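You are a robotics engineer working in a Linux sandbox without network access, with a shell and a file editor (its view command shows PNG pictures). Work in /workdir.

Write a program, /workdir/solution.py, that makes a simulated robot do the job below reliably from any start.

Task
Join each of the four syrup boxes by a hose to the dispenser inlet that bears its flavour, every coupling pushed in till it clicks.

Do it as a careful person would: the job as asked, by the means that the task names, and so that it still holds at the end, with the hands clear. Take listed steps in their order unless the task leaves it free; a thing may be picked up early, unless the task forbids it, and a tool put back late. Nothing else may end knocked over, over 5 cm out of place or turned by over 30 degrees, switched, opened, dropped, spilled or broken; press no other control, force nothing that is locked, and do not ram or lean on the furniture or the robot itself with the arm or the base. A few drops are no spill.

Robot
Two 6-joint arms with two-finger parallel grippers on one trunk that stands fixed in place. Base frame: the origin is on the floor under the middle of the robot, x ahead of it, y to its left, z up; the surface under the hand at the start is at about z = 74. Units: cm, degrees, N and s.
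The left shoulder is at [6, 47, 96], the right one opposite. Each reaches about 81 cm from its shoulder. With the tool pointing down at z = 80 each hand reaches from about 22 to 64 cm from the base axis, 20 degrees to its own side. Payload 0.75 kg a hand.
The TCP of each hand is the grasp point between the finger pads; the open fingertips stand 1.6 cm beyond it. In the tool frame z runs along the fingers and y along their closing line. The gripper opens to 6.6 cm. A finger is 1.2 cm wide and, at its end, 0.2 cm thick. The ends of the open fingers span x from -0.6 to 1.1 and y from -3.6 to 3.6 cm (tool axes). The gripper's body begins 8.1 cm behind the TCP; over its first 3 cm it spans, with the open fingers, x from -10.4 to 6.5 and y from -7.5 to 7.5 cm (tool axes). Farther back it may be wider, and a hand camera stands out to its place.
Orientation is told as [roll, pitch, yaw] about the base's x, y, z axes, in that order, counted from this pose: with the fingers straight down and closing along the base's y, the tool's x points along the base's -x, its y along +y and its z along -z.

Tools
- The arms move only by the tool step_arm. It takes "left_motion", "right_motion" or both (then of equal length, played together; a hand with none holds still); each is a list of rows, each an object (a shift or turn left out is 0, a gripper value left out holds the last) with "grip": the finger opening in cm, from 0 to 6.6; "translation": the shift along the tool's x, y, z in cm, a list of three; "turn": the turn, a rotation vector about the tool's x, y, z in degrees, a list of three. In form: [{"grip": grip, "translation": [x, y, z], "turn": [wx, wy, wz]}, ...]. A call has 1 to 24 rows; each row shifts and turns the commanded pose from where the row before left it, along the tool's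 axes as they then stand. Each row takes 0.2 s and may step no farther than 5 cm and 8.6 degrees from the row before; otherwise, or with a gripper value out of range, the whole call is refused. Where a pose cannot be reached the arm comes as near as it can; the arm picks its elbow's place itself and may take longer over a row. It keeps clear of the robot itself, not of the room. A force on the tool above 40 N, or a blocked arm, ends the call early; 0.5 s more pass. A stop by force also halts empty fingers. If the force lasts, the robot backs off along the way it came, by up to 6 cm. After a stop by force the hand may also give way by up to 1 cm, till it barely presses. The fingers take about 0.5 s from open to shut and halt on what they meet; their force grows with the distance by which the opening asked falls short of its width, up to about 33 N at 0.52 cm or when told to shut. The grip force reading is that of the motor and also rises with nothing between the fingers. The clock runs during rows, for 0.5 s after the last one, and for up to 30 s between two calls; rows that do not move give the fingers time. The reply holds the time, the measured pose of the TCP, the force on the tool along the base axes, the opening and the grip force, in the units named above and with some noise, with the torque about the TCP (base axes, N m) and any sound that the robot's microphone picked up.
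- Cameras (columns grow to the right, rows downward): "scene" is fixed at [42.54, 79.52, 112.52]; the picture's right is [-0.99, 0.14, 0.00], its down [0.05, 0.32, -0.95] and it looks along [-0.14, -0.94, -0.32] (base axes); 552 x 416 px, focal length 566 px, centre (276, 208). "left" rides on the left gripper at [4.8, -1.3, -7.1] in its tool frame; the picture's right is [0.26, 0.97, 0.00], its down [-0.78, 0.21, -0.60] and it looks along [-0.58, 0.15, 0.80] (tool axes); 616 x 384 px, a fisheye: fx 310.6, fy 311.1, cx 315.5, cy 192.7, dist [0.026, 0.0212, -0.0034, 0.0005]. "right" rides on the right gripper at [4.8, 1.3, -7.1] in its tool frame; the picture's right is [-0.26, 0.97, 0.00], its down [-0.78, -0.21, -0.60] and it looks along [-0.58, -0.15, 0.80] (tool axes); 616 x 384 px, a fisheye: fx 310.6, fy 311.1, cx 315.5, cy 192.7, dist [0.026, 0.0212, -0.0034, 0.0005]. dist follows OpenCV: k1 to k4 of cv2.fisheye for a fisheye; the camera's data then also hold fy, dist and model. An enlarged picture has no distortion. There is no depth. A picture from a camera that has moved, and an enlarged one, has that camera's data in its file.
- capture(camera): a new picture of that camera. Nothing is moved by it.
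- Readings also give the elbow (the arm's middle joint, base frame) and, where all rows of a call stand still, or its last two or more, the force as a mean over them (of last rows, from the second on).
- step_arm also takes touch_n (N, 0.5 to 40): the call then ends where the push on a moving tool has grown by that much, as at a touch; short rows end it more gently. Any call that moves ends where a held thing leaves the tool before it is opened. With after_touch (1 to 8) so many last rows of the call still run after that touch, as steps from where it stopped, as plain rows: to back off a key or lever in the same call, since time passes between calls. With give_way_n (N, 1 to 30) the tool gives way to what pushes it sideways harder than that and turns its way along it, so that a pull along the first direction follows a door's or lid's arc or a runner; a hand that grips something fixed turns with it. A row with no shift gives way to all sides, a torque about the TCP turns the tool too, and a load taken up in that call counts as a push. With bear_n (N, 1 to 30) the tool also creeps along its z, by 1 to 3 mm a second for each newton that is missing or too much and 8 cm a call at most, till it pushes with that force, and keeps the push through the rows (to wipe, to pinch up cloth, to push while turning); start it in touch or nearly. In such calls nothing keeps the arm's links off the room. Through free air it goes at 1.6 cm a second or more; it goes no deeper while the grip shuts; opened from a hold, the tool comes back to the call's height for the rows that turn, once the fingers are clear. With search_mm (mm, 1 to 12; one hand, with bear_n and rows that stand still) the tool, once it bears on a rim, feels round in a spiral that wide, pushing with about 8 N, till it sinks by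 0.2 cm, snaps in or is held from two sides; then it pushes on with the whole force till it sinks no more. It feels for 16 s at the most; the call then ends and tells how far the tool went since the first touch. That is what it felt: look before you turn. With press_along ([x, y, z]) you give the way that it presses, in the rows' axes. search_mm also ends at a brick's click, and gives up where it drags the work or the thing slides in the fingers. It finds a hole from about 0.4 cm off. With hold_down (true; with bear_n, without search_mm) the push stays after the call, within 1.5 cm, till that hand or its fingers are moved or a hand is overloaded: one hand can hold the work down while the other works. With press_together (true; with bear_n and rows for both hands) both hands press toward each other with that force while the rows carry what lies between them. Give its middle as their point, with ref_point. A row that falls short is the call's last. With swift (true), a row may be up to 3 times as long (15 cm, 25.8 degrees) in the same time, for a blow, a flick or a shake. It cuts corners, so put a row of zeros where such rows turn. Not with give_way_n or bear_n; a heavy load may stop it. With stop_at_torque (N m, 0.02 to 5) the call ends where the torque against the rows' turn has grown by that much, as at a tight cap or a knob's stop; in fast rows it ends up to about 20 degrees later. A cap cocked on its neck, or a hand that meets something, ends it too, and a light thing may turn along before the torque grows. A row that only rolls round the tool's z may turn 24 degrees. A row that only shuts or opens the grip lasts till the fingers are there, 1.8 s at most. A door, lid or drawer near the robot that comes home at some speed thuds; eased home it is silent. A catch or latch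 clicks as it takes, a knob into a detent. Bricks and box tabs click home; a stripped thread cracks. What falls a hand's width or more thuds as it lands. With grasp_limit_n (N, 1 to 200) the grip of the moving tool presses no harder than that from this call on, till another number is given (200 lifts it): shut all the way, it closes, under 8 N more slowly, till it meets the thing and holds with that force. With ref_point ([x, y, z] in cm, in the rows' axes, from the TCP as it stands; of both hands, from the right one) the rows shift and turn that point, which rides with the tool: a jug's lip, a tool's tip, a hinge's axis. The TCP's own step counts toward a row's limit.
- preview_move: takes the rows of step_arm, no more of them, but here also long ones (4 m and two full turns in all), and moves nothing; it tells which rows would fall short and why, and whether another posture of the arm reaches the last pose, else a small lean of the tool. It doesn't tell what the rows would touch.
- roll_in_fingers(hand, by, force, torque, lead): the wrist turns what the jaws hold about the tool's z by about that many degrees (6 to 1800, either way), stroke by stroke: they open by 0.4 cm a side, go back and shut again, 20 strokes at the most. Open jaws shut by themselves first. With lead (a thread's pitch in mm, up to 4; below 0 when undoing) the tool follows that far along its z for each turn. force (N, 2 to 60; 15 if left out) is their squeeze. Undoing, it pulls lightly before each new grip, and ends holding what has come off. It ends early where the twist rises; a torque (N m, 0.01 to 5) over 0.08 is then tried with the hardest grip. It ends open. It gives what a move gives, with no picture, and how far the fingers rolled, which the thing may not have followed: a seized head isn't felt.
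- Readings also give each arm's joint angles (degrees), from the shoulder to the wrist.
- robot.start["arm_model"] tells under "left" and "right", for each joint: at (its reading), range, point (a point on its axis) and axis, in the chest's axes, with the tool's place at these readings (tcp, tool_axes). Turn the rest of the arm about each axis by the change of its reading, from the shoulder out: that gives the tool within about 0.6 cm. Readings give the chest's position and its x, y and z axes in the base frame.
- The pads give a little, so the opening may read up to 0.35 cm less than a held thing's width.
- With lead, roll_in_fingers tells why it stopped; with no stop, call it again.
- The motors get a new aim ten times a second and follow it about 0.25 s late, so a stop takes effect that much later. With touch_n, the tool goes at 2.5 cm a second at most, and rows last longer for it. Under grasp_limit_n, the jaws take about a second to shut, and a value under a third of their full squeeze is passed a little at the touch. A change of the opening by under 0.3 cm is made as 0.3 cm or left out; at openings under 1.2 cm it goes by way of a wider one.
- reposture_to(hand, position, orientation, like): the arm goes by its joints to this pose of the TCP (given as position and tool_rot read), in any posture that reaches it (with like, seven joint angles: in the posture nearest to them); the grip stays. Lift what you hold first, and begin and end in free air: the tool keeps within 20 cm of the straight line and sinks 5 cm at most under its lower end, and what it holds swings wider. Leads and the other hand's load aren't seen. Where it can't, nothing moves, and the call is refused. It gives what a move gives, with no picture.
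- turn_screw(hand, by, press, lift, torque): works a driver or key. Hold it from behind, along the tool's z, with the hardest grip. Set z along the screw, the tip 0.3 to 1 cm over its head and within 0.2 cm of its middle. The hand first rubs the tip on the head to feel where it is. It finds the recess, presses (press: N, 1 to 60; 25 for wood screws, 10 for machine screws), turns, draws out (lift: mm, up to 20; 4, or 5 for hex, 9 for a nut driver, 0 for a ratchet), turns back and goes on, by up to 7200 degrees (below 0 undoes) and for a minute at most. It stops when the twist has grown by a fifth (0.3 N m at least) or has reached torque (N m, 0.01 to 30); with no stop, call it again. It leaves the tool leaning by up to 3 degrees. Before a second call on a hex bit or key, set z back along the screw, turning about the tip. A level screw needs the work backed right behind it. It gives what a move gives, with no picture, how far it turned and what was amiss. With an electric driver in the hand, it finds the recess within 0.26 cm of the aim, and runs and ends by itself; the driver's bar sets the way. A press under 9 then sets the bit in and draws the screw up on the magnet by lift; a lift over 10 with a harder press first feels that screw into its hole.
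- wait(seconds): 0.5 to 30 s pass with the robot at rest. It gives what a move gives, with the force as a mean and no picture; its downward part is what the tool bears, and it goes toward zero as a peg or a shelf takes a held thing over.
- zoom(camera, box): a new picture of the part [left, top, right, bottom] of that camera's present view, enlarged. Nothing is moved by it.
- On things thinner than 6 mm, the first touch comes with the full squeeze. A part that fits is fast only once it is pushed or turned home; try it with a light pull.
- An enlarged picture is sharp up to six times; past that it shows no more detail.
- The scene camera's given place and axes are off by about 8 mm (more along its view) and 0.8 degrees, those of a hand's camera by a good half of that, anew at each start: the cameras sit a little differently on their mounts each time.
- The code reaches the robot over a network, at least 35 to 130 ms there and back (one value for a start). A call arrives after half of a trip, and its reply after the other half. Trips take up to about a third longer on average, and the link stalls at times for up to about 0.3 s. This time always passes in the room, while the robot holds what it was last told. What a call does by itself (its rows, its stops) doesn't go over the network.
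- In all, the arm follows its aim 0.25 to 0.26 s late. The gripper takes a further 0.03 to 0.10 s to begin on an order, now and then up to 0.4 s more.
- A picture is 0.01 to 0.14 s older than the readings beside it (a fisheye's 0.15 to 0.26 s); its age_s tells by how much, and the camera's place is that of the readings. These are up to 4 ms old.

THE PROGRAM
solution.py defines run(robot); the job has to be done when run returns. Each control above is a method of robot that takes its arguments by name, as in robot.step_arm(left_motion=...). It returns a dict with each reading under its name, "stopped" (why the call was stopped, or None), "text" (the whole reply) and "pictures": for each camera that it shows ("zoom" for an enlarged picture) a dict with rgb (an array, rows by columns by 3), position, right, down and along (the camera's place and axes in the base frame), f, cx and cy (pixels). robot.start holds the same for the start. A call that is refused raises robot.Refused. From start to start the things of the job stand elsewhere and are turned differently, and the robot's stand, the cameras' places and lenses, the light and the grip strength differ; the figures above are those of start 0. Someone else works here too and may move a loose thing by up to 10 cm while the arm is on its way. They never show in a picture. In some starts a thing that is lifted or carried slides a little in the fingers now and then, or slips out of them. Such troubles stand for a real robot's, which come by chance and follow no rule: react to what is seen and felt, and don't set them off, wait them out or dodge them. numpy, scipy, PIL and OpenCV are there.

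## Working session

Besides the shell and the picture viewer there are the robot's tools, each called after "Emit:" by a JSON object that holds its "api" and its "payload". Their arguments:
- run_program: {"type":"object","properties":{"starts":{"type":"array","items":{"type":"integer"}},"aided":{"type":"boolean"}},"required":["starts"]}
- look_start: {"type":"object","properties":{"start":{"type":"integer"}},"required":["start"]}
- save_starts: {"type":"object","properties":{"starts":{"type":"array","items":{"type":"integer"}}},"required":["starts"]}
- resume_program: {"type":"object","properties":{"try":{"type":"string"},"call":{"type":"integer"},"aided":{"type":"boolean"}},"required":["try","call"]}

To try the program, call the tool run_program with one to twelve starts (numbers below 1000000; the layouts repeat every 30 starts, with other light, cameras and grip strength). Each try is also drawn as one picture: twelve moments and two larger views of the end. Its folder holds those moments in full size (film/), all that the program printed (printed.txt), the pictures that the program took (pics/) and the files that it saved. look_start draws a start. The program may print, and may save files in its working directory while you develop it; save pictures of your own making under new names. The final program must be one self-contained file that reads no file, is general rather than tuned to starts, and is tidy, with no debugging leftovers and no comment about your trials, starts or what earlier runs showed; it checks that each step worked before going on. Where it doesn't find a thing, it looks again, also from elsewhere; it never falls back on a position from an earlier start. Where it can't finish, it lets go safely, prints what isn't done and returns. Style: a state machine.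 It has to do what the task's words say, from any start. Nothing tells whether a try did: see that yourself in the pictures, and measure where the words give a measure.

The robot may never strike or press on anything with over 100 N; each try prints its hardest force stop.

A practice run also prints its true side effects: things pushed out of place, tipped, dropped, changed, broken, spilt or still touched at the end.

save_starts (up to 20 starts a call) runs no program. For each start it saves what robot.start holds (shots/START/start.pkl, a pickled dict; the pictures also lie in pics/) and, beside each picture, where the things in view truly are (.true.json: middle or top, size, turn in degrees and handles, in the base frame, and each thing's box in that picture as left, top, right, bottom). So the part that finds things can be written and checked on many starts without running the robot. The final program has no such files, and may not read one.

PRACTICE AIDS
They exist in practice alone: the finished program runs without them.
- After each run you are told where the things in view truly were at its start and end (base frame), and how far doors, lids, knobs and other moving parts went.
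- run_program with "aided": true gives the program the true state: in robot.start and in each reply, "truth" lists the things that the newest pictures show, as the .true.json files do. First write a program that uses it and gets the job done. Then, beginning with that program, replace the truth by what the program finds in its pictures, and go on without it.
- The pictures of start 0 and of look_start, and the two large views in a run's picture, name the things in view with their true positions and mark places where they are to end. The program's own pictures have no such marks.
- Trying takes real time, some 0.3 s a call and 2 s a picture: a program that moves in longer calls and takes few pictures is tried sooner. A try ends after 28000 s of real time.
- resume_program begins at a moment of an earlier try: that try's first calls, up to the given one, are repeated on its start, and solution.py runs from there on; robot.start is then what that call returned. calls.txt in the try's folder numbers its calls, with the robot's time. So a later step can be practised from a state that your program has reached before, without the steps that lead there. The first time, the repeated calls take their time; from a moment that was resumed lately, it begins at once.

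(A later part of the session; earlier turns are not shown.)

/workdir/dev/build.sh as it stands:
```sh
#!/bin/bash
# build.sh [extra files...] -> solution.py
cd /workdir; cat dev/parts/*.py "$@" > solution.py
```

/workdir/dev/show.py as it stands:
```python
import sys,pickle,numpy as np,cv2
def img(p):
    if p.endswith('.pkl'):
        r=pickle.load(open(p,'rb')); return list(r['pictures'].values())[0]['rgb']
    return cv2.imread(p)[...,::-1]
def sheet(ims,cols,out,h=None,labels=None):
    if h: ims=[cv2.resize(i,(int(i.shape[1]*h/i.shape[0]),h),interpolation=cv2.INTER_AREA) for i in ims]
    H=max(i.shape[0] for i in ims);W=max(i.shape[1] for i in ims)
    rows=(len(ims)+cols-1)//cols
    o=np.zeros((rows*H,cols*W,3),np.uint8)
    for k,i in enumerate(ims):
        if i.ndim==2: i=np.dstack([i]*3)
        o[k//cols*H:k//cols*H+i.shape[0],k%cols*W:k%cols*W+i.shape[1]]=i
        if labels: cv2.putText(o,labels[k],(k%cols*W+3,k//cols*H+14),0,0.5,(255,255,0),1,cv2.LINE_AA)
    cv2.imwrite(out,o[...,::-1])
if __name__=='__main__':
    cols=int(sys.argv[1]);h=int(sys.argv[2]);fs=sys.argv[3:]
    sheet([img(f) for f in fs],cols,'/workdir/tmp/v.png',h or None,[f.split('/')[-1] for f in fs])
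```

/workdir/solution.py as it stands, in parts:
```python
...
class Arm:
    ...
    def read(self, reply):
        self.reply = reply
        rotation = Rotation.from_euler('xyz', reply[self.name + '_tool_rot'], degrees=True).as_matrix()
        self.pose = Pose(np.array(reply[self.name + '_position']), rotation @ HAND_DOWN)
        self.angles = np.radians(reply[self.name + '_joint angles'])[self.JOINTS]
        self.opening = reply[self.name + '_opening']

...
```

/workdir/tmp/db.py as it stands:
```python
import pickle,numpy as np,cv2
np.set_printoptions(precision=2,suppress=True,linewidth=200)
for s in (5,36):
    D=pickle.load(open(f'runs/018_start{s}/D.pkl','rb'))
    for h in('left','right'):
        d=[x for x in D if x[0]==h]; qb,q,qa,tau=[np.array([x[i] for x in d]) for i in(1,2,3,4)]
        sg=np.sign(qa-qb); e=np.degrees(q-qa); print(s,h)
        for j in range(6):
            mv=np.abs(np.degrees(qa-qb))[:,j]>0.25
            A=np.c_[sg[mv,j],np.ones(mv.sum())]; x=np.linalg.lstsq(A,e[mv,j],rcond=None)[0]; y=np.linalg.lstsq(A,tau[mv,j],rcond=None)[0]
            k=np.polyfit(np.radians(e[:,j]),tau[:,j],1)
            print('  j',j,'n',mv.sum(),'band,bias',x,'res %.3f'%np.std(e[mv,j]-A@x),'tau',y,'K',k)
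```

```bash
            weights = [np.linalg.norm(line.origin - eye) ** -4 for line, eye in seen]
            origin, axis = np.average([line for line, _ in seen], 0, weights)
            inlets[flavour] = Line(origin, unit(axis))
        self.inlets = {side: inlets for side in self.arms}
        self.side_of = {flavour: int(np.sign(aside)) for flavour, aside in boxes.items()}
        flavours = sorted(boxes, key=lambda flavour: (boxes[flavour] < 0, -abs(boxes[flavour])))
        self.order = list(itertools.product(flavours, ('box', 'inlet')))
        self.target = self.order[0]
        return self.choose

    def look(self):
        self.rounds += 1
        self.target = next((key for key in self.order if key not in self.plugged), None)
        if self.target is None or self.rounds > self.MOST_ROUNDS:
            return self.finish
        self.survey_side(self.survey.side)
        return self.choose

    def choose(self):
        """Settles which coupling which hand takes how, and whether it goes to the socket or to another place first."""
        survey, (flavour, kind) = self.survey, self.target
        doubtful = False
        if kind == 'box':
            candidates = [(0.25 * (survey.dispenser[0] - coupling.origin[0]), coupling) for coupling in survey.own or survey.loose]
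        else:
            candidates = survey.far_ends((flavour, 'box'), self.hint)
            doubtful = len(candidates) > 1 and candidates[1][0] - candidates[0][0] < 3 and self.doubts < 2
            note('  ends', *[f'{cost:.1f}@{end.at(3)[:2]}' for cost, end in candidates[:4]])
            candidates = candidates[:1]
        plugging = {(arm, tilt): plugging_roll(arm, survey, self.target, self.expected_socket(arm), nominal_hold(tilt), 1)
                    for arm in self.arms.values() for tilt in (25, 35)}
        plugging = {way: found[0] for way, found in plugging.items() if found is not None}
        note('  target', self.target, {(a.name, t): round(c, 1) for (a, t), c in plugging.items()})
        if not plugging or not candidates:
            raise Setback('no coupling is to be seen' if plugging else 'no hand reaches the socket')
        self.taker = min(plugging, key=plugging.get)[0]
        ways = [(cost, arm, [grasp for grasp in PLUGGING_GRASPS if grasp.tilt == tilt], self.carry)
                for (arm, tilt), cost in plugging.items() if not doubtful]
        ways += [(min(plugging.values()) + 7, arm, SHIFTING_GRASPS, self.put_down) for arm in self.arms.values()]
        plans = []
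        for (rank, coupling), (cost, arm, grasps, then) in itertools.product(candidates, ways):
            found = best_grasp(arm, survey, coupling, grasps, self.failures)
            if found is not None:
                plans.append((rank + cost + found[0], arm, coupling, found[1], then))
        if not plans:
            raise Setback('no coupling can be grasped')
        cost, arm, self.coupling, self.grasp, self.after_pick = min(plans, key=lambda plan: plan[0])
        note('  plan', cost, arm.name, self.coupling, self.grasp, self.after_pick.__name__, 'doubtful' * doubtful)
        keep('plan', self)
        self.doubts += doubtful
        self.use(arm)
        return self.pick

    def pick(self):
        self.held = take(self.arm, self.survey, self.coupling, self.grasp)
        return self.after_pick

    def carry(self):
        """Brings the coupling to above the socket, and finds the socket and the roll of the hand for it."""
        arm, (flavour, kind) = self.arm, self.target
        guess = self.expected_socket(arm)
        way = plugging_roll(arm, self.survey, self.target, guess, nominal_hold(self.grasp.tilt), 1)
        arm.renew_aim()
        self.held, self.socket = find_socket(arm, self.held, flavour, guess, way[1])
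        check_grip(arm, self.grasp)
        if kind == 'inlet':
            shift = (self.socket.origin - guess.origin) * [1, 1, 0]
            self.inlets[arm.side] = {name: line.shifted(shift) for name, line in self.inlets[arm.side].items()}
        way = plugging_roll(arm, self.survey, self.target, self.socket, self.held, 0)
        note('  roll', way, 'place', -self.held.origin @ self.held.axis)
        if way is None:
            raise Setback('the socket is out of reach with this hold')
        if -self.held.origin @ self.held.axis < 2.45:
            raise Setback('the fingers are too near the tip')
        self.roll = way[1]
        return self.insert

    def insert(self):
        self.held, self.socket = enter(self.arm, self.held, self.socket, self.target[0], self.roll)
        return self.push

    def push(self):
        if push_home(self.arm, self.held, self.socket):
            self.plugged.add(self.target)
            self.failures, self.hint, self.doubts = [], None, 0
            note('PLUGGED', self.target)
            return self.release
        if not draw_out(self.arm, self.held, self.socket):
            raise Setback('the coupling neither clicks nor comes out')
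        self.arm.correct(plugging_pose(self.held, self.socket, 3, self.roll))
        return self.put_down

    def put_down(self):
        arm, survey = self.arm, self.survey
        arm.follow([backed_off(arm.aim, 2 * (arm.aim.position[2] < CARRY_HEIGHT - 2)).raised_to(CARRY_HEIGHT)], step=3)
        anchor = survey.plugged.get((self.target[0], 'box'))
        self.hint, laying = resting_place(survey, arm, self.grasp, self.taker, self.coupling, anchor, away=8)
        note('  rest', self.hint, laying)
        lay_down(arm, self.hint, laying)
        return self.release

    def release(self):
        let_go(self.arm)
        return self.look if self.order else self.find_the_sockets

    def finish(self):
        for side in self.arms:
            self.use(self.arms[side])
        keep('final', self)
        for flavour, kind in itertools.product(FLAVOURS, ('box', 'inlet')):
            if (flavour, kind) not in self.plugged:
                print(f'Not done: no coupling has clicked into the {flavour} {kind}.')


def run(robot):
    Job(robot).run()
EOF
python3 - <<'EOF'
p='/workdir/dev/parts/c_arm.py'; s=open(p).read()
s=s.replace("        self.camera_error = np.zeros(3)\n","        self.camera_error, self.calibrated = np.zeros(3), False\n")
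s=s.replace("""            self.camera, self.camera_error = picture.eye - line.origin, line.origin
        return share > 0.6
""","""            self.camera, self.camera_error, self.calibrated = picture.eye - line.origin, line.origin, True
        note('  camera', self.name, line.origin, share)
""")
open(p,'w').write(s)
p='/workdir/dev/dbg.py'; s=open(p).read()
s+='''
def topdown(m, im=None, k=2):
    if im is None: im=np.clip(np.exp(m.log)-15,0,255).astype('u1')
    elif im.ndim==2: im=np.dstack([(np.clip(im,0,1)*255).astype('u1')]*3)
    out=cv2.resize(np.ascontiguousarray(np.swapaxes(im,0,1)[::-1,::-1]),None,fx=k,fy=k)
    def px(p):
        c=(np.asarray(p)[...,:2]-m.low)/m.CELL*k
        return np.stack([out.shape[1]-c[...,1],out.shape[0]-c[...,0]],-1).round().astype(int)
    return out,px
_kept = {}
def draw_survey(s, ends=(), coupling=None, text=''):
    im, px = topdown(s.map, k=1.5)
    for k, l in s.sockets.items(): cv2.line(im, px(s.map.image_of(l.origin)), px(s.map.image_of(l.at(2))), (0, 0, 0), 1)
    for c in s.loose: cv2.circle(im, px(c.at(3.1)), 3, (0, 160, 0) if any(c is o for o in s.own) else (0, 0, 0), -1)
    for (cost, end, hose), col in zip(ends[:2], ((255, 0, 0), (0, 0, 255))):
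        if len(hose.path) > 1: cv2.polylines(im, [px(hose.path)], False, col, 1)
    for cost, end, hose in [e for i, e in enumerate(ends) if not any(same_coupling(e[1], o[1]) for o in ends[:i])][:3]:
        cv2.putText(im, f'{cost:.0f}', px(end.at(-1.5)), 0, .5, (255, 255, 0), 1)
    if coupling is not None: cv2.circle(im, px(coupling.at(3.1)), 13, (255, 0, 255), 1)
    cv2.putText(im, text, (5, im.shape[0] - 8), 0, .55, (255, 255, 0), 2)
    return im
def keep(what, *a):
    if what == 'survey':
        pictures, known, plugged, arm = a; _count[0] += 1; _kept.pop('ends', None)
        state = [{**{k: v for k, v in p.__dict__.items() if k not in ('log', 'rgb', 'clear')}, 'rgb': cv2.imencode('.png', p.rgb)[1], 'clear': np.packbits(p.clear)} for p in pictures]
        pickle.dump(dict(pictures=state, known={k: tuple(v) for k, v in known.items()}, plugged=set(plugged), side=arm.side, truth=_kept.pop('truth', None)), open(f's{_count[0]:03d}.pkl', 'wb'))
        note('  survey', f's{_count[0]:03d}')
    if what == 'ends': _kept['ends'] = a[1]
    if what == 'plan':
        j = a[0]; save_img('map', draw_survey(j.survey, _kept.get('ends', ()), j.coupling, f'{_count[0]} {j.target[0]} {j.target[1]} {j.arm.name} {j.after_pick.__name__}'))
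    if what == 'above':
        area, c, off = a; im, px = topdown(area, k=3); cv2.line(im, px(c.shifted(off).origin), px(c.shifted(off).at(5.7)), (255, 0, 0), 1); save_img('above', im)
    if what == 'final':
        j = a[0]; print('rounds', j.rounds, 'setbacks', j.setbacks, 'plugged', len(j.plugged))
        for side in (1, -1):
            try: save_img('map', draw_survey(j.survey_side(side), text='final'))
            except Setback as e: note('final', e)
        j.use(j.arms[1])
'''
open(p,'w').write(s)
open('/workdir/dev/off.py','w').write('''import glob,json,os,sys,pickle,types,time
exec(''.join(open(f).read() for f in sorted(glob.glob('/workdir/dev/parts/*.py'))))
_d=open('/workdir/dev/dbg.py').read()
exec(_d.split('_locate, _refine')[0]); exec('def truth_marks'+_d.split('def truth_marks')[1])
note=lambda *a: print(*[fmt(x) for x in a])
def keep(what,*a):
    if what=='ends': _kept['ends']=a[1]
sys.path.insert(0,'/workdir/dev')
from show import sheet
def load(f):
    d=json.load(open(f.replace('.png','.json'))); d['rgb']=cv2.imread(f)[...,::-1].copy(); return Picture(d)
def views_of(f, h):
    out=[]
    for v in pickle.load(open(f,'rb'))[h]:
        p=Picture(v['data']); pose=Pose(*v['pose']); p.eye-=pose.axes@v['error']; p.leave_out(Fingers(v['opening']),pose); out.append(p)
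    return out
def survey_of(f):
    d=pickle.load(open(f,'rb')); P=[]
    for st in d['pictures']:
        p=Picture.__new__(Picture); p.__dict__.update(st); p.rgb=cv2.imdecode(st['rgb'],1); p.clear=np.unpackbits(st['clear'])[:p.rgb[...,0].size].reshape(p.rgb.shape[:2]).astype(bool)
        p.log=np.log(cv2.GaussianBlur(p.rgb.astype('f4'), (0, 0), 0.8) + 15); P.append(p)
    s=Survey.__new__(Survey); s.side=d['side']; s.pictures=P; s.read(P,{k:Line(*v) for k,v in d['known'].items()},d['plugged']); return s
def arms_of(start):
    r=types.SimpleNamespace(start=pickle.load(open(f'/workdir/shots/{start%30}/start.pkl','rb')))
    return {1:Arm(r,'left'),-1:Arm(r,'right')}
''')
EOF
cat > tmp/t12.py <<'EOF'
exec(open('/workdir/dev/off.py').read())
for r in (3,14,27,8,22):
    A=arms_of(r); job=Job.__new__(Job); job.__init__(types.SimpleNamespace(start=A[1].robot.start,Refused=KeyError))
    def ss(side):
        V=views_of(f'runs/024_start{r}/survey.pkl','left' if side>0 else 'right'); join_views(V)
        s=Survey.__new__(Survey); s.side=side; s.read(V,{},set()); job.surveys[side]=s; return s
    job.survey_side=ss; job.use=lambda a: setattr(job,'arm',a)
    job.find_the_sockets(); print('==',r,[ (round(s.table_edge(),1),s.dispenser,len(s.own)) for s in job.surveys.values()])
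    for k in job.order:
        job.target=k; t=time.time()
        if k[1]=='box' and k[0] in('lemon','peach'): job.choose(); print(time.time()-t)
        else: print(k,{(a.name,t):np.round(plugging_roll(a,job.survey,k,job.expected_socket(a),nominal_hold(t),1) or 0,1) for a in A.values() for t in (25,35)})
    t=time.time(); print(*resting_place(job.survey,A[-1],Grasp(),A[1],job.coupling,job.survey.sockets['mint','box'],8),time.time()-t)
    print([ [A[1].reaches(Pose(np.array(sp)-ax@A[1].camera,ax)) for ax in [turn(-p*Y)@hand_axes(heading(np.radians(-15)),0) for p in np.radians([-31,25])]] for sp in Survey.SPOTS])
EOF
python3 tmp/t12.py 2>&1 | sed 's/np.float64//g; s/array//g; s/np.int64//g; s/np.True_/T/g' | cut -c1-220
```

```text
== 3 [((28.5), ([57.8 , -6.64, 78.2 ]), 4), ((28.0), ([57.25, -5.75, 78.2 ]), 4)]
  target ('lemon', 'box') {('left', 25): (0.0), ('left', 35): (0.0)}
  plan 0.28 left L([56.15 19.55 74.9 ] [-0.97  0.26  0.  ]) Grasp(place=3.3, tilt=25, roll=0, opening=3.4, backward=False) carry 
0.4731435775756836
('lemon', 'inlet') {('left', 25): (0), ('left', 35): (0), ('right', 25): ([ 2.4, 20. ]), ('right', 35): ([ 0.9, 12.5])}
('grape', 'box') {('left', 25): ([ 0., -0.]), ('left', 35): ([ 0., -0.]), ('right', 25): (0), ('right', 35): (0)}
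('grape', 'inlet') {('left', 25): (0), ('left', 35): (0), ('right', 25): ([ 0.5, 10. ]), ('right', 35): ([0. , 2.5])}
  target ('peach', 'box') {('right', 25): (0.1), ('right', 35): (0.7)}
  plan 3.78 right L([ 46.3  -13.14  74.9 ] [ 0.26 -0.97  0.  ]) Grasp(place=3.3, tilt=25, roll=-10, opening=3.4, backward=False) carry 
0.7206778526306152
('peach', 'inlet') {('left', 25): (0), ('left', 35): (0), ('right', 25): ([0., 0.]), ('right', 35): ([0., 0.])}
('mint', 'box') {('left', 25): (0), ('left', 35): (0), ('right', 25): ([0., 0.]), ('right', 35): ([ 0.2, -7.5])}
('mint', 'inlet') {('left', 25): ([  2.8, -25. ]), ('left', 35): ([  1.9, -20. ]), ('right', 25): (0), ('right', 35): (0)}
Line(origin=([45.2 ,  9.05, 74.9 ]), axis=([-0.71, -0.71, -0.  ])) Grasp(place=3.3, tilt=25, roll=10, opening=2.7, backward=False) 0.06498217582702637
[[T, T], [T, T], [T, T], [T, T]]
== 14 [((23.3), ([52.  ,  1.12, 78.2 ]), 4), ((22.3), ([51.15,  2.1 , 78.2 ]), 4)]
  target ('lemon', 'box') {('left', 25): (0.3), ('left', 35): (0.7)}
  plan 2.39 left L([42.84  7.14 74.9 ] [-0.38  0.92  0.  ]) Grasp(place=3.3, tilt=25, roll=0, opening=3.4, backward=False) carry 
0.696925163269043
('lemon', 'inlet') {('left', 25): ([  0.6, -10. ]), ('left', 35): ([ 0.1, -5. ]), ('right', 25): ([ 3.2, 27.5]), ('right', 35): ([ 2.1, 20. ])}
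('grape', 'box') {('left', 25): ([ 0., -0.]), ('left', 35): ([0. , 2.5]), ('right', 25): (0), ('right', 35): (0)}
('grape', 'inlet') {('left', 25): ([  1.8, -20. ]), ('left', 35): ([  1.2, -15. ]), ('right', 25): ([ 1.6, 12.5]), ('right', 35): ([ 0.4, 10. ])}
  target ('peach', 'box') {('right', 25): (0.2), ('right', 35): (0.3)}
  plan 3.10 right L([40.3  -9.28 74.9 ] [-0. -1.  0.]) Grasp(place=3.3, tilt=25, roll=0, opening=3.4, backward=False) carry 
0.6503040790557861
('peach', 'inlet') {('left', 25): (0), ('left', 35): (0), ('right', 25): ([0.1, 5. ]), ('right', 35): ([0., 0.])}
('mint', 'box') {('left', 25): (0), ('left', 35): (0), ('right', 25): ([0., 0.]), ('right', 35): ([ 0. , -2.5])}
('mint', 'inlet') {('left', 25): ([ 0., -0.]), ('left', 35): ([ 0., -0.]), ('right', 25): (0), ('right', 35): (0)}
Line(origin=([37.8 , 13.22, 74.9 ]), axis=([-0., -1., -0.])) Grasp(place=3.3, tilt=25, roll=-10, opening=2.7, backward=False) 0.058316707611083984
[[T, T], [T, T], [T, T], [T, T]]
== 27 [((23.3), ([52.2 ,  8.22, 78.2 ]), 4), ((22.8), ([51.3 ,  9.93, 78.2 ]), 4)]
  target ('lemon', 'box') {('left', 25): (0.9), ('left', 35): (0.9)}
  plan 4.17 left L([38.4  23.15 74.9 ] [0.13 0.99 0.  ]) Grasp(place=3.3, tilt=25, roll=0, opening=3.4, backward=False) carry 
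0.7460920810699463
('lemon', 'inlet') {('left', 25): ([ 0.1, -0. ]), ('left', 35): ([ 0., -0.]), ('right', 25): (0), ('right', 35): (0)}
('grape', 'box') {('left', 25): ([0.1, 5. ]), ('left', 35): ([0.2, 7.5]), ('right', 25): (0), ('right', 35): (0)}
('grape', 'inlet') {('left', 25): ([ 0.1, -5. ]), ('left', 35): ([ 0., -0.]), ('right', 25): (0), ('right', 35): (0)}
  target ('peach', 'box') {('right', 25): (0.0), ('right', 35): (0.1)}
  plan 2.53 right L([42.1  -1.21 74.9 ] [ 0.13 -0.99  0.  ]) Grasp(place=3.3, tilt=25, roll=0, opening=3.4, backward=False) carry 
0.8236527442932129
('peach', 'inlet') {('left', 25): ([  1.1, -15. ]), ('left', 35): ([  0.6, -10. ]), ('right', 25): ([ 1.9, 20. ]), ('right', 35): ([ 1.1, 15. ])}
('mint', 'box') {('left', 25): (0), ('left', 35): (0), ('right', 25): ([0., 0.]), ('right', 35): ([0., 0.])}
('mint', 'inlet') {('left', 25): ([ 0., -0.]), ('left', 35): ([ 0., -0.]), ('right', 25): (0), ('right', 35): (0)}
Line(origin=([34.8 , 14.32, 74.9 ]), axis=([-0., -1., -0.])) Grasp(place=3.3, tilt=25, roll=-10, opening=2.7, backward=False) 0.05799579620361328
[[T, T], [T, T], [T, T], [T, T]]
== 8 [((23.8), ([52.65, -5.15, 78.2 ]), 4), ((23.0), ([53.3, -9. , 78.2]), 4)]
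  target ('lemon', 'box') {('left', 25): (0.0), ('left', 35): (0.0)}
  plan 3.29 left L([40.21  3.02 74.9 ] [-0.13  0.99  0.  ]) Grasp(place=3.3, tilt=25, roll=0, opening=3.4, backward=False) carry 
0.8351314067840576
('lemon', 'inlet') {('left', 25): (0), ('left', 35): (0), ('right', 25): ([ 0.5, 10. ]), ('right', 35): ([0.1, 5. ])}
('grape', 'box') {('left', 25): ([ 0., -0.]), ('left', 35): ([ 0., -0.]), ('right', 25): (0), ('right', 35): (0)}
('grape', 'inlet') {('left', 25): (0), ('left', 35): (0), ('right', 25): ([0., 0.]), ('right', 35): ([0., 0.])}
  target ('peach', 'box') {('right', 25): (0.5), ('right', 35): (0.7)}
  plan 3.56 right L([ 40.35 -12.46  74.9 ] [ 0.26 -0.97  0.  ]) Grasp(place=3.3, tilt=25, roll=0, opening=3.4, backward=False) carry 
0.7711472511291504
('peach', 'inlet') {('left', 25): (0), ('left', 35): (0), ('right', 25): ([0., 0.]), ('right', 35): ([0., 0.])}
('mint', 'box') {('left', 25): (0), ('left', 35): (0), ('right', 25): ([0., 0.]), ('right', 35): ([ 0. , -2.5])}
('mint', 'inlet') {('left', 25): ([  1.4, -17.5]), ('left', 35): ([  0.8, -12.5]), ('right', 25): ([ 1.9, 20. ]), ('right', 35): ([ 1.1, 15. ])}
Line(origin=([46.93,  6.9 , 74.9 ]), axis=([-0.87, -0.5 , -0.  ])) Grasp(place=3.3, tilt=25, roll=10, opening=2.7, backward=False) 0.08815813064575195
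[[T, T], [T, T], [T, T], [T, T]]
== 22 [((27.0), ([55.25,  0.48, 78.2 ]), 4), ((28.1), ([57.81, -1.21, 78.2 ]), 4)]
  target ('lemon', 'box') {('left', 25): (0.0), ('left', 35): (0.1)}
  plan 3.08 left L([45.5  10.62 74.9 ] [0.13 0.99 0.  ]) Grasp(place=3.3, tilt=25, roll=0, opening=3.4, backward=False) carry 
0.7040393352508545
('lemon', 'inlet') {('left', 25): ([  2.9, -22.5]), ('left', 35): ([  1.7, -17.5]), ('right', 25): (0), ('right', 35): (0)}
('grape', 'box') {('left', 25): ([ 0., -0.]), ('left', 35): ([ 0., -0.]), ('right', 25): (0), ('right', 35): (0)}
('grape', 'inlet') {('left', 25): (0), ('left', 35): (0), ('right', 25): ([ 5.9, 20. ]), ('right', 35): ([ 0.9, 12.5])}
  target ('peach', 'box') {('right', 25): (0.0), ('right', 35): (0.5)}
  plan 3.03 right L([43.15 -7.52 74.9 ] [-0. -1.  0.]) Grasp(place=3.3, tilt=25, roll=0, opening=3.4, backward=False) carry 
0.883615255355835
('peach', 'inlet') {('left', 25): (0), ('left', 35): (0), ('right', 25): ([0.5, 7.5]), ('right', 35): ([0. , 2.5])}
('mint', 'box') {('left', 25): (0), ('left', 35): (0), ('right', 25): ([0., 0.]), ('right', 35): ([0., 0.])}
('mint', 'inlet') {('left', 25): ([  0.7, -12.5]), ('left', 35): ([ 0.3, -7.5]), ('right', 25): (0), ('right', 35): (0)}
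Line(origin=([36.95, 12.58, 74.9 ]), axis=([-0., -1., -0.])) Grasp(place=3.3, tilt=25, roll=-10, opening=2.7, backward=False) 0.05359911918640137
[[T, T], [T, T], [T, T], [T, T]]
```

```bash
cd /workdir; dev/build.sh dev/dbg.py; python3 -c "import ast;ast.parse(open('solution.py').read())"
```

```text
(no output)
```

Emit:
{"api": "run_program", "payload": {"starts": [14,0]}}

```text
start 14: the program crashed; ended at 124 s after 98 calls; force stops 0; side effects: none; picture: runs/025_start14/film.png
truly, at the start (base frame, cm): syrup hose middle [32.7, 28.3, 74.8]; hose coupling middle [28.6, 13.7, 74.9], turned 180.0 degrees; hose coupling middle [34.1, 11.5, 75.0], turned -151.0 degrees; syrup hose middle [37.8, 24.6, 74.5]; hose coupling middle [41.7, 8.9, 74.9], turned 24.0 degrees; hose coupling middle [47.4, 11.7, 74.9], turned -156.0 degrees; syrup hose middle [33.8, -31.3, 74.7]; hose coupling middle [27.4, -16.8, 74.9], turned 13.0 degrees; hose coupling middle [32.9, -15.0, 74.9], turned 13.0 degrees; syrup hose middle [41.8, -29.2, 74.5]; hose coupling middle [40.1, -13.2, 74.9], turned 177.0 degrees; hose coupling middle [46.4, -13.7, 74.9], turned 173.0 degrees; drip mat middle [40.3, -1.2, 74.2], turned -90.0 degrees; grape syrup box middle [62.9, 20.0, 79.7], turned -90.0 degrees; syrup dispenser middle [62.9, 0.0, 89.0], turned -90.0 degrees; lemon syrup box middle [61.6, 33.0, 79.7], turned -92.0 degrees
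truly, at the end (base frame, cm): syrup hose middle [28.5, 29.4, 74.5]; hose coupling middle [27.5, 13.4, 74.9], turned -172.0 degrees; hose coupling middle [31.3, 13.8, 74.9], turned -180.0 degrees; syrup hose middle [33.7, 38.5, 75.4]; hose coupling middle [48.8, 33.9, 78.2], turned -94.0 degrees; hose coupling middle [41.4, 26.0, 74.9], turned 21.0 degrees; syrup hose middle [33.8, -31.3, 74.7]; hose coupling middle [27.4, -16.8, 74.9], turned 13.0 degrees; hose coupling middle [32.9, -15.0, 74.9], turned 13.0 degrees; syrup hose middle [41.8, -29.2, 74.5]; hose coupling middle [40.1, -13.2, 74.9], turned 177.0 degrees; hose coupling middle [46.4, -13.7, 74.9], turned 173.0 degrees; grape syrup box middle [62.9, 20.0, 79.7], turned -90.0 degrees; drip mat middle [40.3, -1.2, 74.2], turned -90.0 degrees; lemon syrup box middle [61.8, 33.2, 79.7], turned -93.0 degrees; syrup dispenser middle [62.9, 0.0, 89.0], turned -90.0 degrees
Traceback (most recent call last):
  File "solution.py", line 1350, in run
    Job(robot).run()
    ~~~~~~~~~~~~~~^^
  File "solution.py", line 1182, in run
    state = state()
  File "solution.py", line 1282, in choose
    note('  plan', cost, arm.name, self.coupling, self.grasp, self.after_pick.__name__, 'doubtful' * doubtful)
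                                                                                        ~~~~~~~~~~~^~~~~~~~~~
TypeError: can't multiply sequence by non-int of type 'numpy.bool'

start 0: the program ran to its end; ended at 2792 s after 2153 calls; force stops 0; side effects: sl hose1 a on the floor; sl hose1 b on the floor; picture: runs/025_start0/film.png
truly, at the start (base frame, cm): syrup hose middle [36.1, 21.2, 74.5]; hose coupling middle [31.9, 5.6, 74.9], turned 175.0 degrees; hose coupling middle [38.3, 5.2, 74.9], turned 173.0 degrees; syrup hose middle [46.3, 24.6, 74.5]; hose coupling middle [43.7, 8.7, 74.9], turned -179.0 degrees; hose coupling middle [50.1, 8.9, 74.9], turned 179.0 degrees; syrup hose middle [41.1, -32.2, 74.5]; hose coupling middle [33.7, -17.9, 74.9], turned -165.0 degrees; hose coupling middle [39.8, -16.1, 74.9], turned -166.0 degrees; syrup hose middle [50.7, -34.6, 74.5]; hose coupling middle [45.0, -19.5, 74.9], turned -171.0 degrees; hose coupling middle [51.3, -18.4, 74.9], turned -173.0 degrees; drip mat middle [45.8, -4.6, 74.2], turned -91.0 degrees; mint syrup box middle [66.0, -24.5, 79.7], turned -89.0 degrees; grape syrup box middle [67.9, 15.0, 79.7], turned -90.0 degrees; peach syrup box middle [67.0, -40.4, 79.7], turned -98.0 degrees
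truly, at the end (base frame, cm): syrup hose middle [16.5, 22.4, 2.0]; hose coupling middle [32.5, 24.8, 0.9], turned -87.0 degrees; hose coupling middle [30.5, 13.3, 0.9], turned -118.0 degrees; syrup hose middle [35.6, 23.7, 74.5]; hose coupling middle [43.5, 1.0, 75.2], turned 154.0 degrees; hose coupling middle [46.6, 44.9, 75.3], turned -166.0 degrees; syrup hose middle [41.1, -32.2, 74.5]; hose coupling middle [33.7, -17.9, 74.9], turned -165.0 degrees; hose coupling middle [39.8, -16.1, 74.9], turned -166.0 degrees; syrup hose middle [50.7, -34.6, 74.5]; hose coupling middle [45.0, -19.5, 74.9], turned -171.0 degrees; hose coupling middle [51.3, -18.4, 74.9], turned -173.0 degrees
rounds 46 setbacks 27 plugged 0
Not done: no coupling has clicked into the lemon box.
Not done: no coupling has clicked into the lemon inlet.
Not done: no coupling has clicked into the grape box.
Not done: no coupling has clicked into the grape inlet.
Not done: no coupling has clicked into the mint box.
Not done: no coupling has clicked into the mint inlet.
Not done: no coupling has clicked into the peach box.
Not done: no coupling has clicked into the peach inlet.
```

```bash
cd /workdir; cut -c1-200 runs/025_start14/log.txt | head -70; echo; cut -c1-200 runs/025_start0/log.txt | head -70; grep SETBACK runs/025_start0/log.txt | sort | uniq -c
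```

```text
[0] find_the_sockets
  camera right [ 0.27  0.   -0.17] 0.73
  survey s002
  camera left [-0.32  0.24  0.4 ] 1.00
  survey s004
[26] choose
  target ('lemon', 'box') {('left', 25): np.float64(0.3), ('left', 35): np.float64(0.7)}
  plan 2.44 left L([42.64  7.39 74.9 ] [-0.38  0.92  0.  ]) Grasp(place=3.3, tilt=25, roll=0, opening=3.4, backward=False) carry 
[26] pick
  above 0 0 [ 0.2 -0.8  0. ] 0.87
  lying [ 0.12  0.02 -0.18] [-0.43  0.9   0.02] 0.81
  lying [0.1  0.03 0.  ] [-0.43  0.9   0.02] 0.84
  down [-0.24 -0.2   0.14]
  opening 1.65
[46] carry
  spot [-0.9  -0.57  0.  ] L([50.38 34.66 77.88] [1.   0.02 0.01])
  held L([-2.33  0.02  2.36] [ 0.91 -0.01 -0.42]) 0.86
  roll (np.float64(0.17361111111111113), np.float64(7.5)) place 3.11
[52] insert
  near L([50.59 34.67 78.17] [1.   0.02 0.01])
  held L([-2.29  0.05  2.36] [ 0.9  -0.01 -0.43]) 0.90
  socket L([50.55 34.52 78.11] [1.   0.02 0.01]) 0.91 tip [-2.9  -0.32 -0.14] [-0.12  0.06]
  held L([-2.34  0.04  2.4 ] [ 0.91 -0.01 -0.42]) 0.88
  socket L([50.52 34.47 78.08] [1.   0.02 0.01]) 0.95 tip [-1.68 -0.03  0.06] [-0.26  0.23]
  held L([-2.32  0.02  2.38] [ 0.9  -0.   -0.43]) 0.91
  socket L([50.53 34.44 78.08] [1.   0.02 0.01]) 0.98 tip [-1.19  0.05 -0.05] [-0.25  0.04]
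  held L([-2.35  0.02  2.37] [ 0.91 -0.01 -0.42]) 0.90
  socket L([50.51 34.39 78.06] [1.   0.02 0.01]) 0.96 tip [-0.59 -0.   -0.01] [0.21 0.03]
  held L([-2.31  0.04  2.37] [ 0.9  -0.01 -0.43]) 0.75
  socket L([50.47 34.33 78.04] [1.   0.02 0.01]) 0.91 tip [ 0.38 -0.    0.02] [-0.08 -0.02]
[65] push
   stroke 5 8 [0.46 0.03 0.16] [-3.4  0.4  3.7] False
   stroke 5 -8 [ 0.41 -0.07 -0.3 ] [-1.8 -1.3  4.1] False
   stroke 5 8 [ 0.47  0.06 -0.01] [-4.9  1.5  3.9] False
   stroke 5 -8 [ 0.4  -0.08 -0.46] [-0.6 -2.3  2.3] False
   stroke 8 8 [ 0.39  0.09 -0.14] [-6.4  0.9  2.2] False
   stroke 8 -8 [ 0.36 -0.08 -0.54] [-1.4 -2.8 -0.4] False
   stroke 8 8 [ 0.37  0.1  -0.17] [-6.1  1.4  2.6] False
   stroke 8 -8 [ 0.36 -0.05 -0.59] [ 0.1 -3.4 -1.2] False
   stroke 11 8 [ 0.4   0.14 -0.22] [-7.8  1.1 -1.4] False
   stroke 11 -8 [ 0.43 -0.08 -0.61] [-4.4 -4.1 -1.2] False
   stroke 11 8 [ 0.48  0.11 -0.13] [-8.2  0.8  2.3] False
   stroke 11 -8 [ 0.47 -0.06 -0.56] [-3.5 -2.8 -0.4] False
   stroke 13 8 [ 0.53  0.13 -0.14] [-9.   1.5  1. ] False
   stroke 13 -8 [ 0.54 -0.05 -0.54] [-8.5 -2.4  1.9] False
   stroke 13 8 [ 0.65  0.14 -0.14] [-10.7   0.8   2.1] False
   stroke 13 -8 [ 0.6  -0.05 -0.51] [-8.  -2.2  2.8] False
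   stroke 15 8 [ 0.75  0.1  -0.14] [-12.3   2.6   1.3] False
   stroke 15 -8 [ 0.74 -0.08 -0.6 ] [-11.6  -0.2   5.9] False
   stroke 15 8 [ 0.91  0.12 -0.18] [-11.4   1.8   0.7] False
   stroke 15 -8 [ 0.94 -0.07 -0.5 ] [-8.4 -2.5  0.4] False
   stroke 17 8 [ 1.13  0.19 -0.11] [-13.8   0.9   1.4] False
   stroke 17 -8 [ 1.18  0.02 -0.52] [-12.3  -3.    5.4] False
   stroke 17 8 [ 1.32  0.19 -0.16] [-16.3   3.1   1.7] False
   stroke 17 -8 [ 1.32  0.   -0.49] [-13.6  -1.4   5. ] False
   stroke 19 8 [ 1.58  0.24 -0.1 ] [-13.7   1.4  -0.3] False
   stroke 19 -8 [ 1.68  0.08 -0.46] [-12.4  -1.4   2.9] False
   stroke 19 8 [ 1.8   0.33 -0.1 ] [-13.8   1.6  -0.1] False
   stroke 19 -8 [ 1.87  0.16 -0.46] [-7.4 -2.9  0.6] True
   stroke 0 0 [ 1.85  0.37 -0.13] [ 8.   0.8 -2.7] False
PLUGGED ('lemon', 'box')
[110] release
[114] look
  survey s022
[124] choose
  ends 7.4@[41.14 27.46] 19.6@[27.11 14.26] 31.9@[30.9  14.85] 36.3@[ 46.51 -11.95]
  target ('lemon', 'inlet') {('left', 25): np.float64(0.8), ('left', 35): np.float64(0.1), ('right', 25): np.float64(3.6), ('right', 35): np.float64(2.2)}

[0] find_the_sockets
  camera right [ 0.4  -0.05 -0.63] 0.93
  survey s002
  camera left [ 0.28 -0.28  0.44] 0.97
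  survey s004
[25] choose
  target ('lemon', 'box') {('left', 25): np.float64(0.0), ('left', 35): np.float64(0.7)}
  plan 2.42 left L([50.65  7.89 74.9 ] [0. 1. 0.]) Grasp(place=3.3, tilt=25, roll=10, opening=3.4, backward=False) carry 
[25] pick
  above 0 12 [-0.2 -2.4  0. ] 0.92
  lying [-0.53  0.41 -0.29] [-0.06  1.    0.02] 0.88
  lying [ 0.05 -0.11  0.21] [-0.06  1.    0.02] 0.81
  down [-0.3   0.05 -0.02]
  opening 1.66
[45] carry
  spot [-2.27 -2.72  0.  ] L([55.33 28.78 78.47] [ 1.   -0.03  0.03])
  held L([-2.23  0.03  2.44] [ 0.91  0.01 -0.42]) 0.83
  roll (np.float64(0.0), np.float64(-0.0)) place 3.05
[52] insert
  near L([55.04 28.47 78.37] [ 1.   -0.05  0.02])
  held L([-2.22  0.03  2.42] [ 0.91  0.01 -0.42]) 0.82
  socket L([54.95 28.45 78.38] [ 1.   -0.05  0.01]) 0.85 tip [-2.95 -0.42 -0.13] [-0.19  0.12]
  held L([-2.25  0.03  2.43] [ 0.91  0.01 -0.42]) 0.83
  socket L([55.   28.46 78.42] [ 1.   -0.05  0.01]) 0.88 tip [-1.74 -0.23  0.02] [-0.25  0.3 ]
  held L([-2.25  0.01  2.47] [ 0.91  0.01 -0.42]) 0.77
  socket L([54.99 28.47 78.4 ] [ 1.   -0.05  0.01]) 0.90 tip [-1.2   0.01 -0.13] [ 0.13 -0.04]
  held L([-2.23  0.07  2.46] [ 0.91  0.01 -0.42]) 0.79
  socket L([54.98 28.5  78.39] [ 1.   -0.05  0.01]) 0.95 tip [-0.45  0.02  0.01] [-0.12  0.14]
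  held L([-2.24  0.03  2.46] [ 0.91  0.01 -0.43]) 0.65
  socket L([54.96 28.47 78.4 ] [ 1.   -0.05  0.01]) 0.87 tip [ 0.45  0.02 -0.04] [-0.23 -0.19]
[64] push
   stroke 5 8 [ 0.52 -0.06  0.01] [-6.2  2.2  4.8] False
   stroke 5 -8 [ 0.52  0.05 -0.49] [-1.2 -0.8  4.5] False
   stroke 5 8 [ 0.23  0.17 -0.47] [-6.2  2.7  3.6] False
   stroke 5 -8 [ 0.19  0.08 -0.81] [ 2.2 -1.4  1. ] False
   stroke 8 8 [ 0.2   0.96 -0.41] [-7.7  4.4  1.8] False
   stroke 8 -8 [ 0.09  0.29 -1.29] [ 1.4 -3.8 -3.1] False
   stroke 8 8 [ 0.21  1.   -0.4 ] [-6.8  3.7  1.5] False
   stroke 8 -8 [ 0.07  0.29 -1.29] [ 3.2 -4.3 -4.6] False
   stroke 11 8 [ 0.22  1.16 -0.31] [-9.1  3.8  2.4] False
   stroke 11 -8 [ 0.09  0.65 -1.24] [-1.9 -1.9 -2. ] False
   stroke 11 8 [ 0.23  1.15 -0.37] [-10.6   4.6   2.7] False
   stroke 11 -8 [ 0.09  0.65 -1.25] [-1.2 -1.1 -1.7] False
   stroke 13 8 [ 0.24  1.08 -0.44] [-10.6   4.    0.8] False
   stroke 13 -8 [ 0.16  0.76 -1.21] [-5.7 -0.5 -0.1] False
   stroke 13 8 [ 0.25  1.07 -0.49] [-11.9   4.4   1.5] False
   stroke 13 -8 [ 0.13  0.72 -1.25] [-3.6 -1.3 -2.9] False
   stroke 15 8 [ 0.25  1.11 -0.46] [-13.9   4.5   2.1] False
   stroke 15 -8 [ 0.3   0.98 -1.16] [-5.2 -1.5 -2.1] False
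   stroke 15 8 [ 0.39  1.31 -0.53] [-16.9   5.2   2.8] False
   stroke 15 -8 [ 0.56  1.07 -1.22] [-4.1 -0.6 -2.6] False
   stroke 17 8 [1.82 1.78 0.45] [-8.4  5.8  3.3] False
   stroke 17 -8 [ 2.54  1.84 -0.63] [-1.6  0.1  0.1] False
   stroke 17 8 [2.64 1.86 0.31] [-10.5   4.6   2.2] False
   stroke 17 -8 [ 2.68  1.71 -0.46] [ 3.8 -1.1 -2.6] False
   stroke 19 8 [2.98 1.94 0.67] [-8.6  4.   2.4] False
   stroke 19 -8 [3.04 1.79 0.05] [ 0.3 -1.2 -0.7] False
   stroke 19 8 [3.21 1.92 0.87] [-6.2  4.3  2.3] False
   stroke 19 -8 [3.43 1.98 0.36] [ 5.3 -1.3 -1.9] False
   stroke 21 8 [3.49 1.93 1.11] [-4.8  3.6  2.2] False
   stroke 21 -8 [3.55 1.91 0.59] [ 0.3 -0.8  1.6] False
   stroke 21 8 [3.43 2.   1.08] [-6.3  2.9  1.3] False
   stroke 21 -8 [3.55 1.91 0.53] [ 1.5 -0.5 -0.2] False
   stroke 0 0 [ 1.    0.35 -0.81] [-3.   2.1  2.2] False
   stroke -5 8 [-0.3   0.68 -2.  ] [-4.6  3.4  3. ] False
   stroke -5 -8 [-1.3   0.29 -2.41] [ 7.  -2.8 -0.8] False
   stroke 0 0 [-1.79  0.74 -2.21] [-0.6  0.8 -1.1] False
[118] put_down
  rest L([47.25 14.29 74.9 ] [-0.  1. -0.]) Grasp(place=3.3, tilt=25, roll=0, opening=2.7, backward=False)
  laid [-0.42 -0.13  1.2 ]
      2 SETBACK carry the socket is not to be seen
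      1 SETBACK insert the socket is lost from sight
     23 SETBACK pick the coupling is not where it was
      1 SETBACK pick the fingers do not hold the coupling
```

```bash
cd /workdir; python3 tmp/db.py; awk 'NR>=30 && NR<=62' runs/025_start0/calls.txt | cut -c1-150; ls -l --time-style=full-iso runs/025_start0/ | awk '{print $7,$9}' | grep -E "s0[0-9]{2}.pkl|d0[0-2]" | sort | head -30 | cut -c1-8,19-; du -sh runs; df -h /workdir | tail -1
```

```text
5 left
  j 0 n 23 band,bias [0.26 0.1 ] res 0.124 tau [0.19 0.05] K [32.68  0.01]
  j 1 n 17 band,bias [ 0.64 -0.25] res 0.298 tau [ 0.86 -0.15] K [69.82  0.13]
  j 2 n 26 band,bias [0.32 0.14] res 0.290 tau [ 1.25 -0.06] K [118.2   -0.22]
  j 3 n 28 band,bias [ 0.04 -0.33] res 0.320 tau [0.05 0.03] K [2.99 0.03]
  j 4 n 24 band,bias [ 0.05 -0.4 ] res 0.290 tau [0.23 0.07] K [4.36 0.15]
  j 5 n 28 band,bias [0.26 0.21] res 0.308 tau [ 0.07 -0.01] K [ 7.53 -0.04]
5 right
  j 0 n 26 band,bias [ 0.28 -0.03] res 0.134 tau [0.24 0.01] K [31.8  -0.01]
  j 1 n 19 band,bias [ 0.61 -0.2 ] res 0.142 tau [ 0.7  -0.36] K [59.83 -0.11]
  j 2 n 24 band,bias [ 0.46 -0.13] res 0.214 tau [ 1.76 -0.21] K [164.     0.24]
  j 3 n 26 band,bias [ 0.04 -0.23] res 0.629 tau [ 0.1  -0.01] K [-4.19 -0.03]
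  j 4 n 29 band,bias [ 0.09 -0.05] res 0.308 tau [-0.25 -0.1 ] K [16.19 -0.1 ]
  j 5 n 26 band,bias [0.29 0.08] res 0.537 tau [ 0.07 -0.01] K [ 4.57 -0.02]
36 left
  j 0 n 22 band,bias [0.23 0.07] res 0.157 tau [ 0.21 -0.01] K [50.58 -0.09]
  j 1 n 18 band,bias [ 0.7  -0.22] res 0.336 tau [ 0.96 -0.21] K [67.98  0.06]
  j 2 n 23 band,bias [0.32 0.13] res 0.407 tau [ 1.44 -0.15] K [106.07  -0.23]
  j 3 n 28 band,bias [ 0.05 -0.41] res 0.350 tau [0.01 0.03] K [7.49 0.08]
  j 4 n 25 band,bias [ 0.09 -0.38] res 0.303 tau [0.36 0.01] K [11.39  0.15]
  j 5 n 29 band,bias [0.19 0.35] res 0.356 tau [0.05 0.01] K [ 3.92 -0.01]
36 right
  j 0 n 27 band,bias [ 0.28 -0.05] res 0.155 tau [0.24 0.02] K [38.45  0.03]
  j 1 n 19 band,bias [ 0.66 -0.41] res 0.238 tau [ 0.64 -0.31] K [49.41  0.02]
  j 2 n 27 band,bias [0.3  0.17] res 0.299 tau [ 1.34 -0.09] K [127.3   -0.49]
  j 3 n 28 band,bias [ 0.11 -0.07] res 0.519 tau [ 0.06 -0.01] K [0.98 0.  ]
  j 4 n 29 band,bias [ 0.14 -0.28] res 0.326 tau [-0.22 -0.11] K [-1.81 -0.09]
  j 5 n 28 band,bias [0.33 0.09] res 0.437 tau [0.07 0.  ] K [ 4.14 -0.01]
30 37.9 s step_arm
31 38.0 s capture
32 38.1 s zoom
33 39.4 s step_arm
34 40.4 s step_arm
35 42.1 s step_arm
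36 43.0 s step_arm
37 45.2 s step_arm
38 46.1 s reposture_to
39 51.5 s step_arm
40 51.5 s capture
41 51.6 s zoom
42 52.7 s zoom
43 55.8 s step_arm
44 55.8 s capture
45 55.9 s zoom
46 57.6 s step_arm
47 57.6 s zoom
48 58.7 s step_arm
49 58.8 s zoom
50 59.8 s step_arm
51 59.9 s zoom
52 61.0 s step_arm
53 61.0 s zoom
54 62.1 s step_arm
55 63.0 s step_arm
56 64.0 s step_arm
57 64.0 s zoom
58 65.3 s step_arm
59 66.7 s step_arm
60 68.0 s step_arm
61 69.4 s step_arm
62 70.8 s step_arm
00:56:48 d001_loc_C.jpg
00:56:56 s002.pkl
00:57:01 d003_loc_C.jpg
00:57:09 s004.pkl
00:57:10 d005_map.jpg
00:57:14 d006_above.jpg
00:57:18 d007_loc_C.jpg
00:57:22 d008_loc_C.jpg
00:57:40 d009_loc_S.jpg
00:57:42 d010_loc_C.jpg
00:57:48 d011_loc_S.jpg
00:57:51 d012_ref_C.jpg
00:57:51 d013_ref_S.jpg
00:57:54 d014_ref_C.jpg
00:57:54 d015_ref_S.jpg
00:57:56 d016_ref_C.jpg
00:57:56 d017_ref_S.jpg
00:57:59 d018_ref_C.jpg
00:57:59 d019_ref_S.jpg
00:58:04 d020_ref_C.jpg
00:58:04 d021_ref_S.jpg
00:59:58 s022.pkl
00:59:59 d023_map.jpg
01:00:02 d024_above.jpg
01:00:07 d025_loc_C.jpg
01:00:10 d026_loc_C.jpg
01:00:28 d027_loc_S.jpg
01:00:30 d028_loc_C.jpg
01:00:37 d029_loc_S.jpg
01:02:50 s042.pkl
815M	runs
/dev/vda        252G  2.4G   79G   3% /
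```

```bash
cd /workdir; ls runs/025_start0/d*map.jpg | head -12 | xargs python3 dev/show.py 3 0
```

```text
(no output)
```

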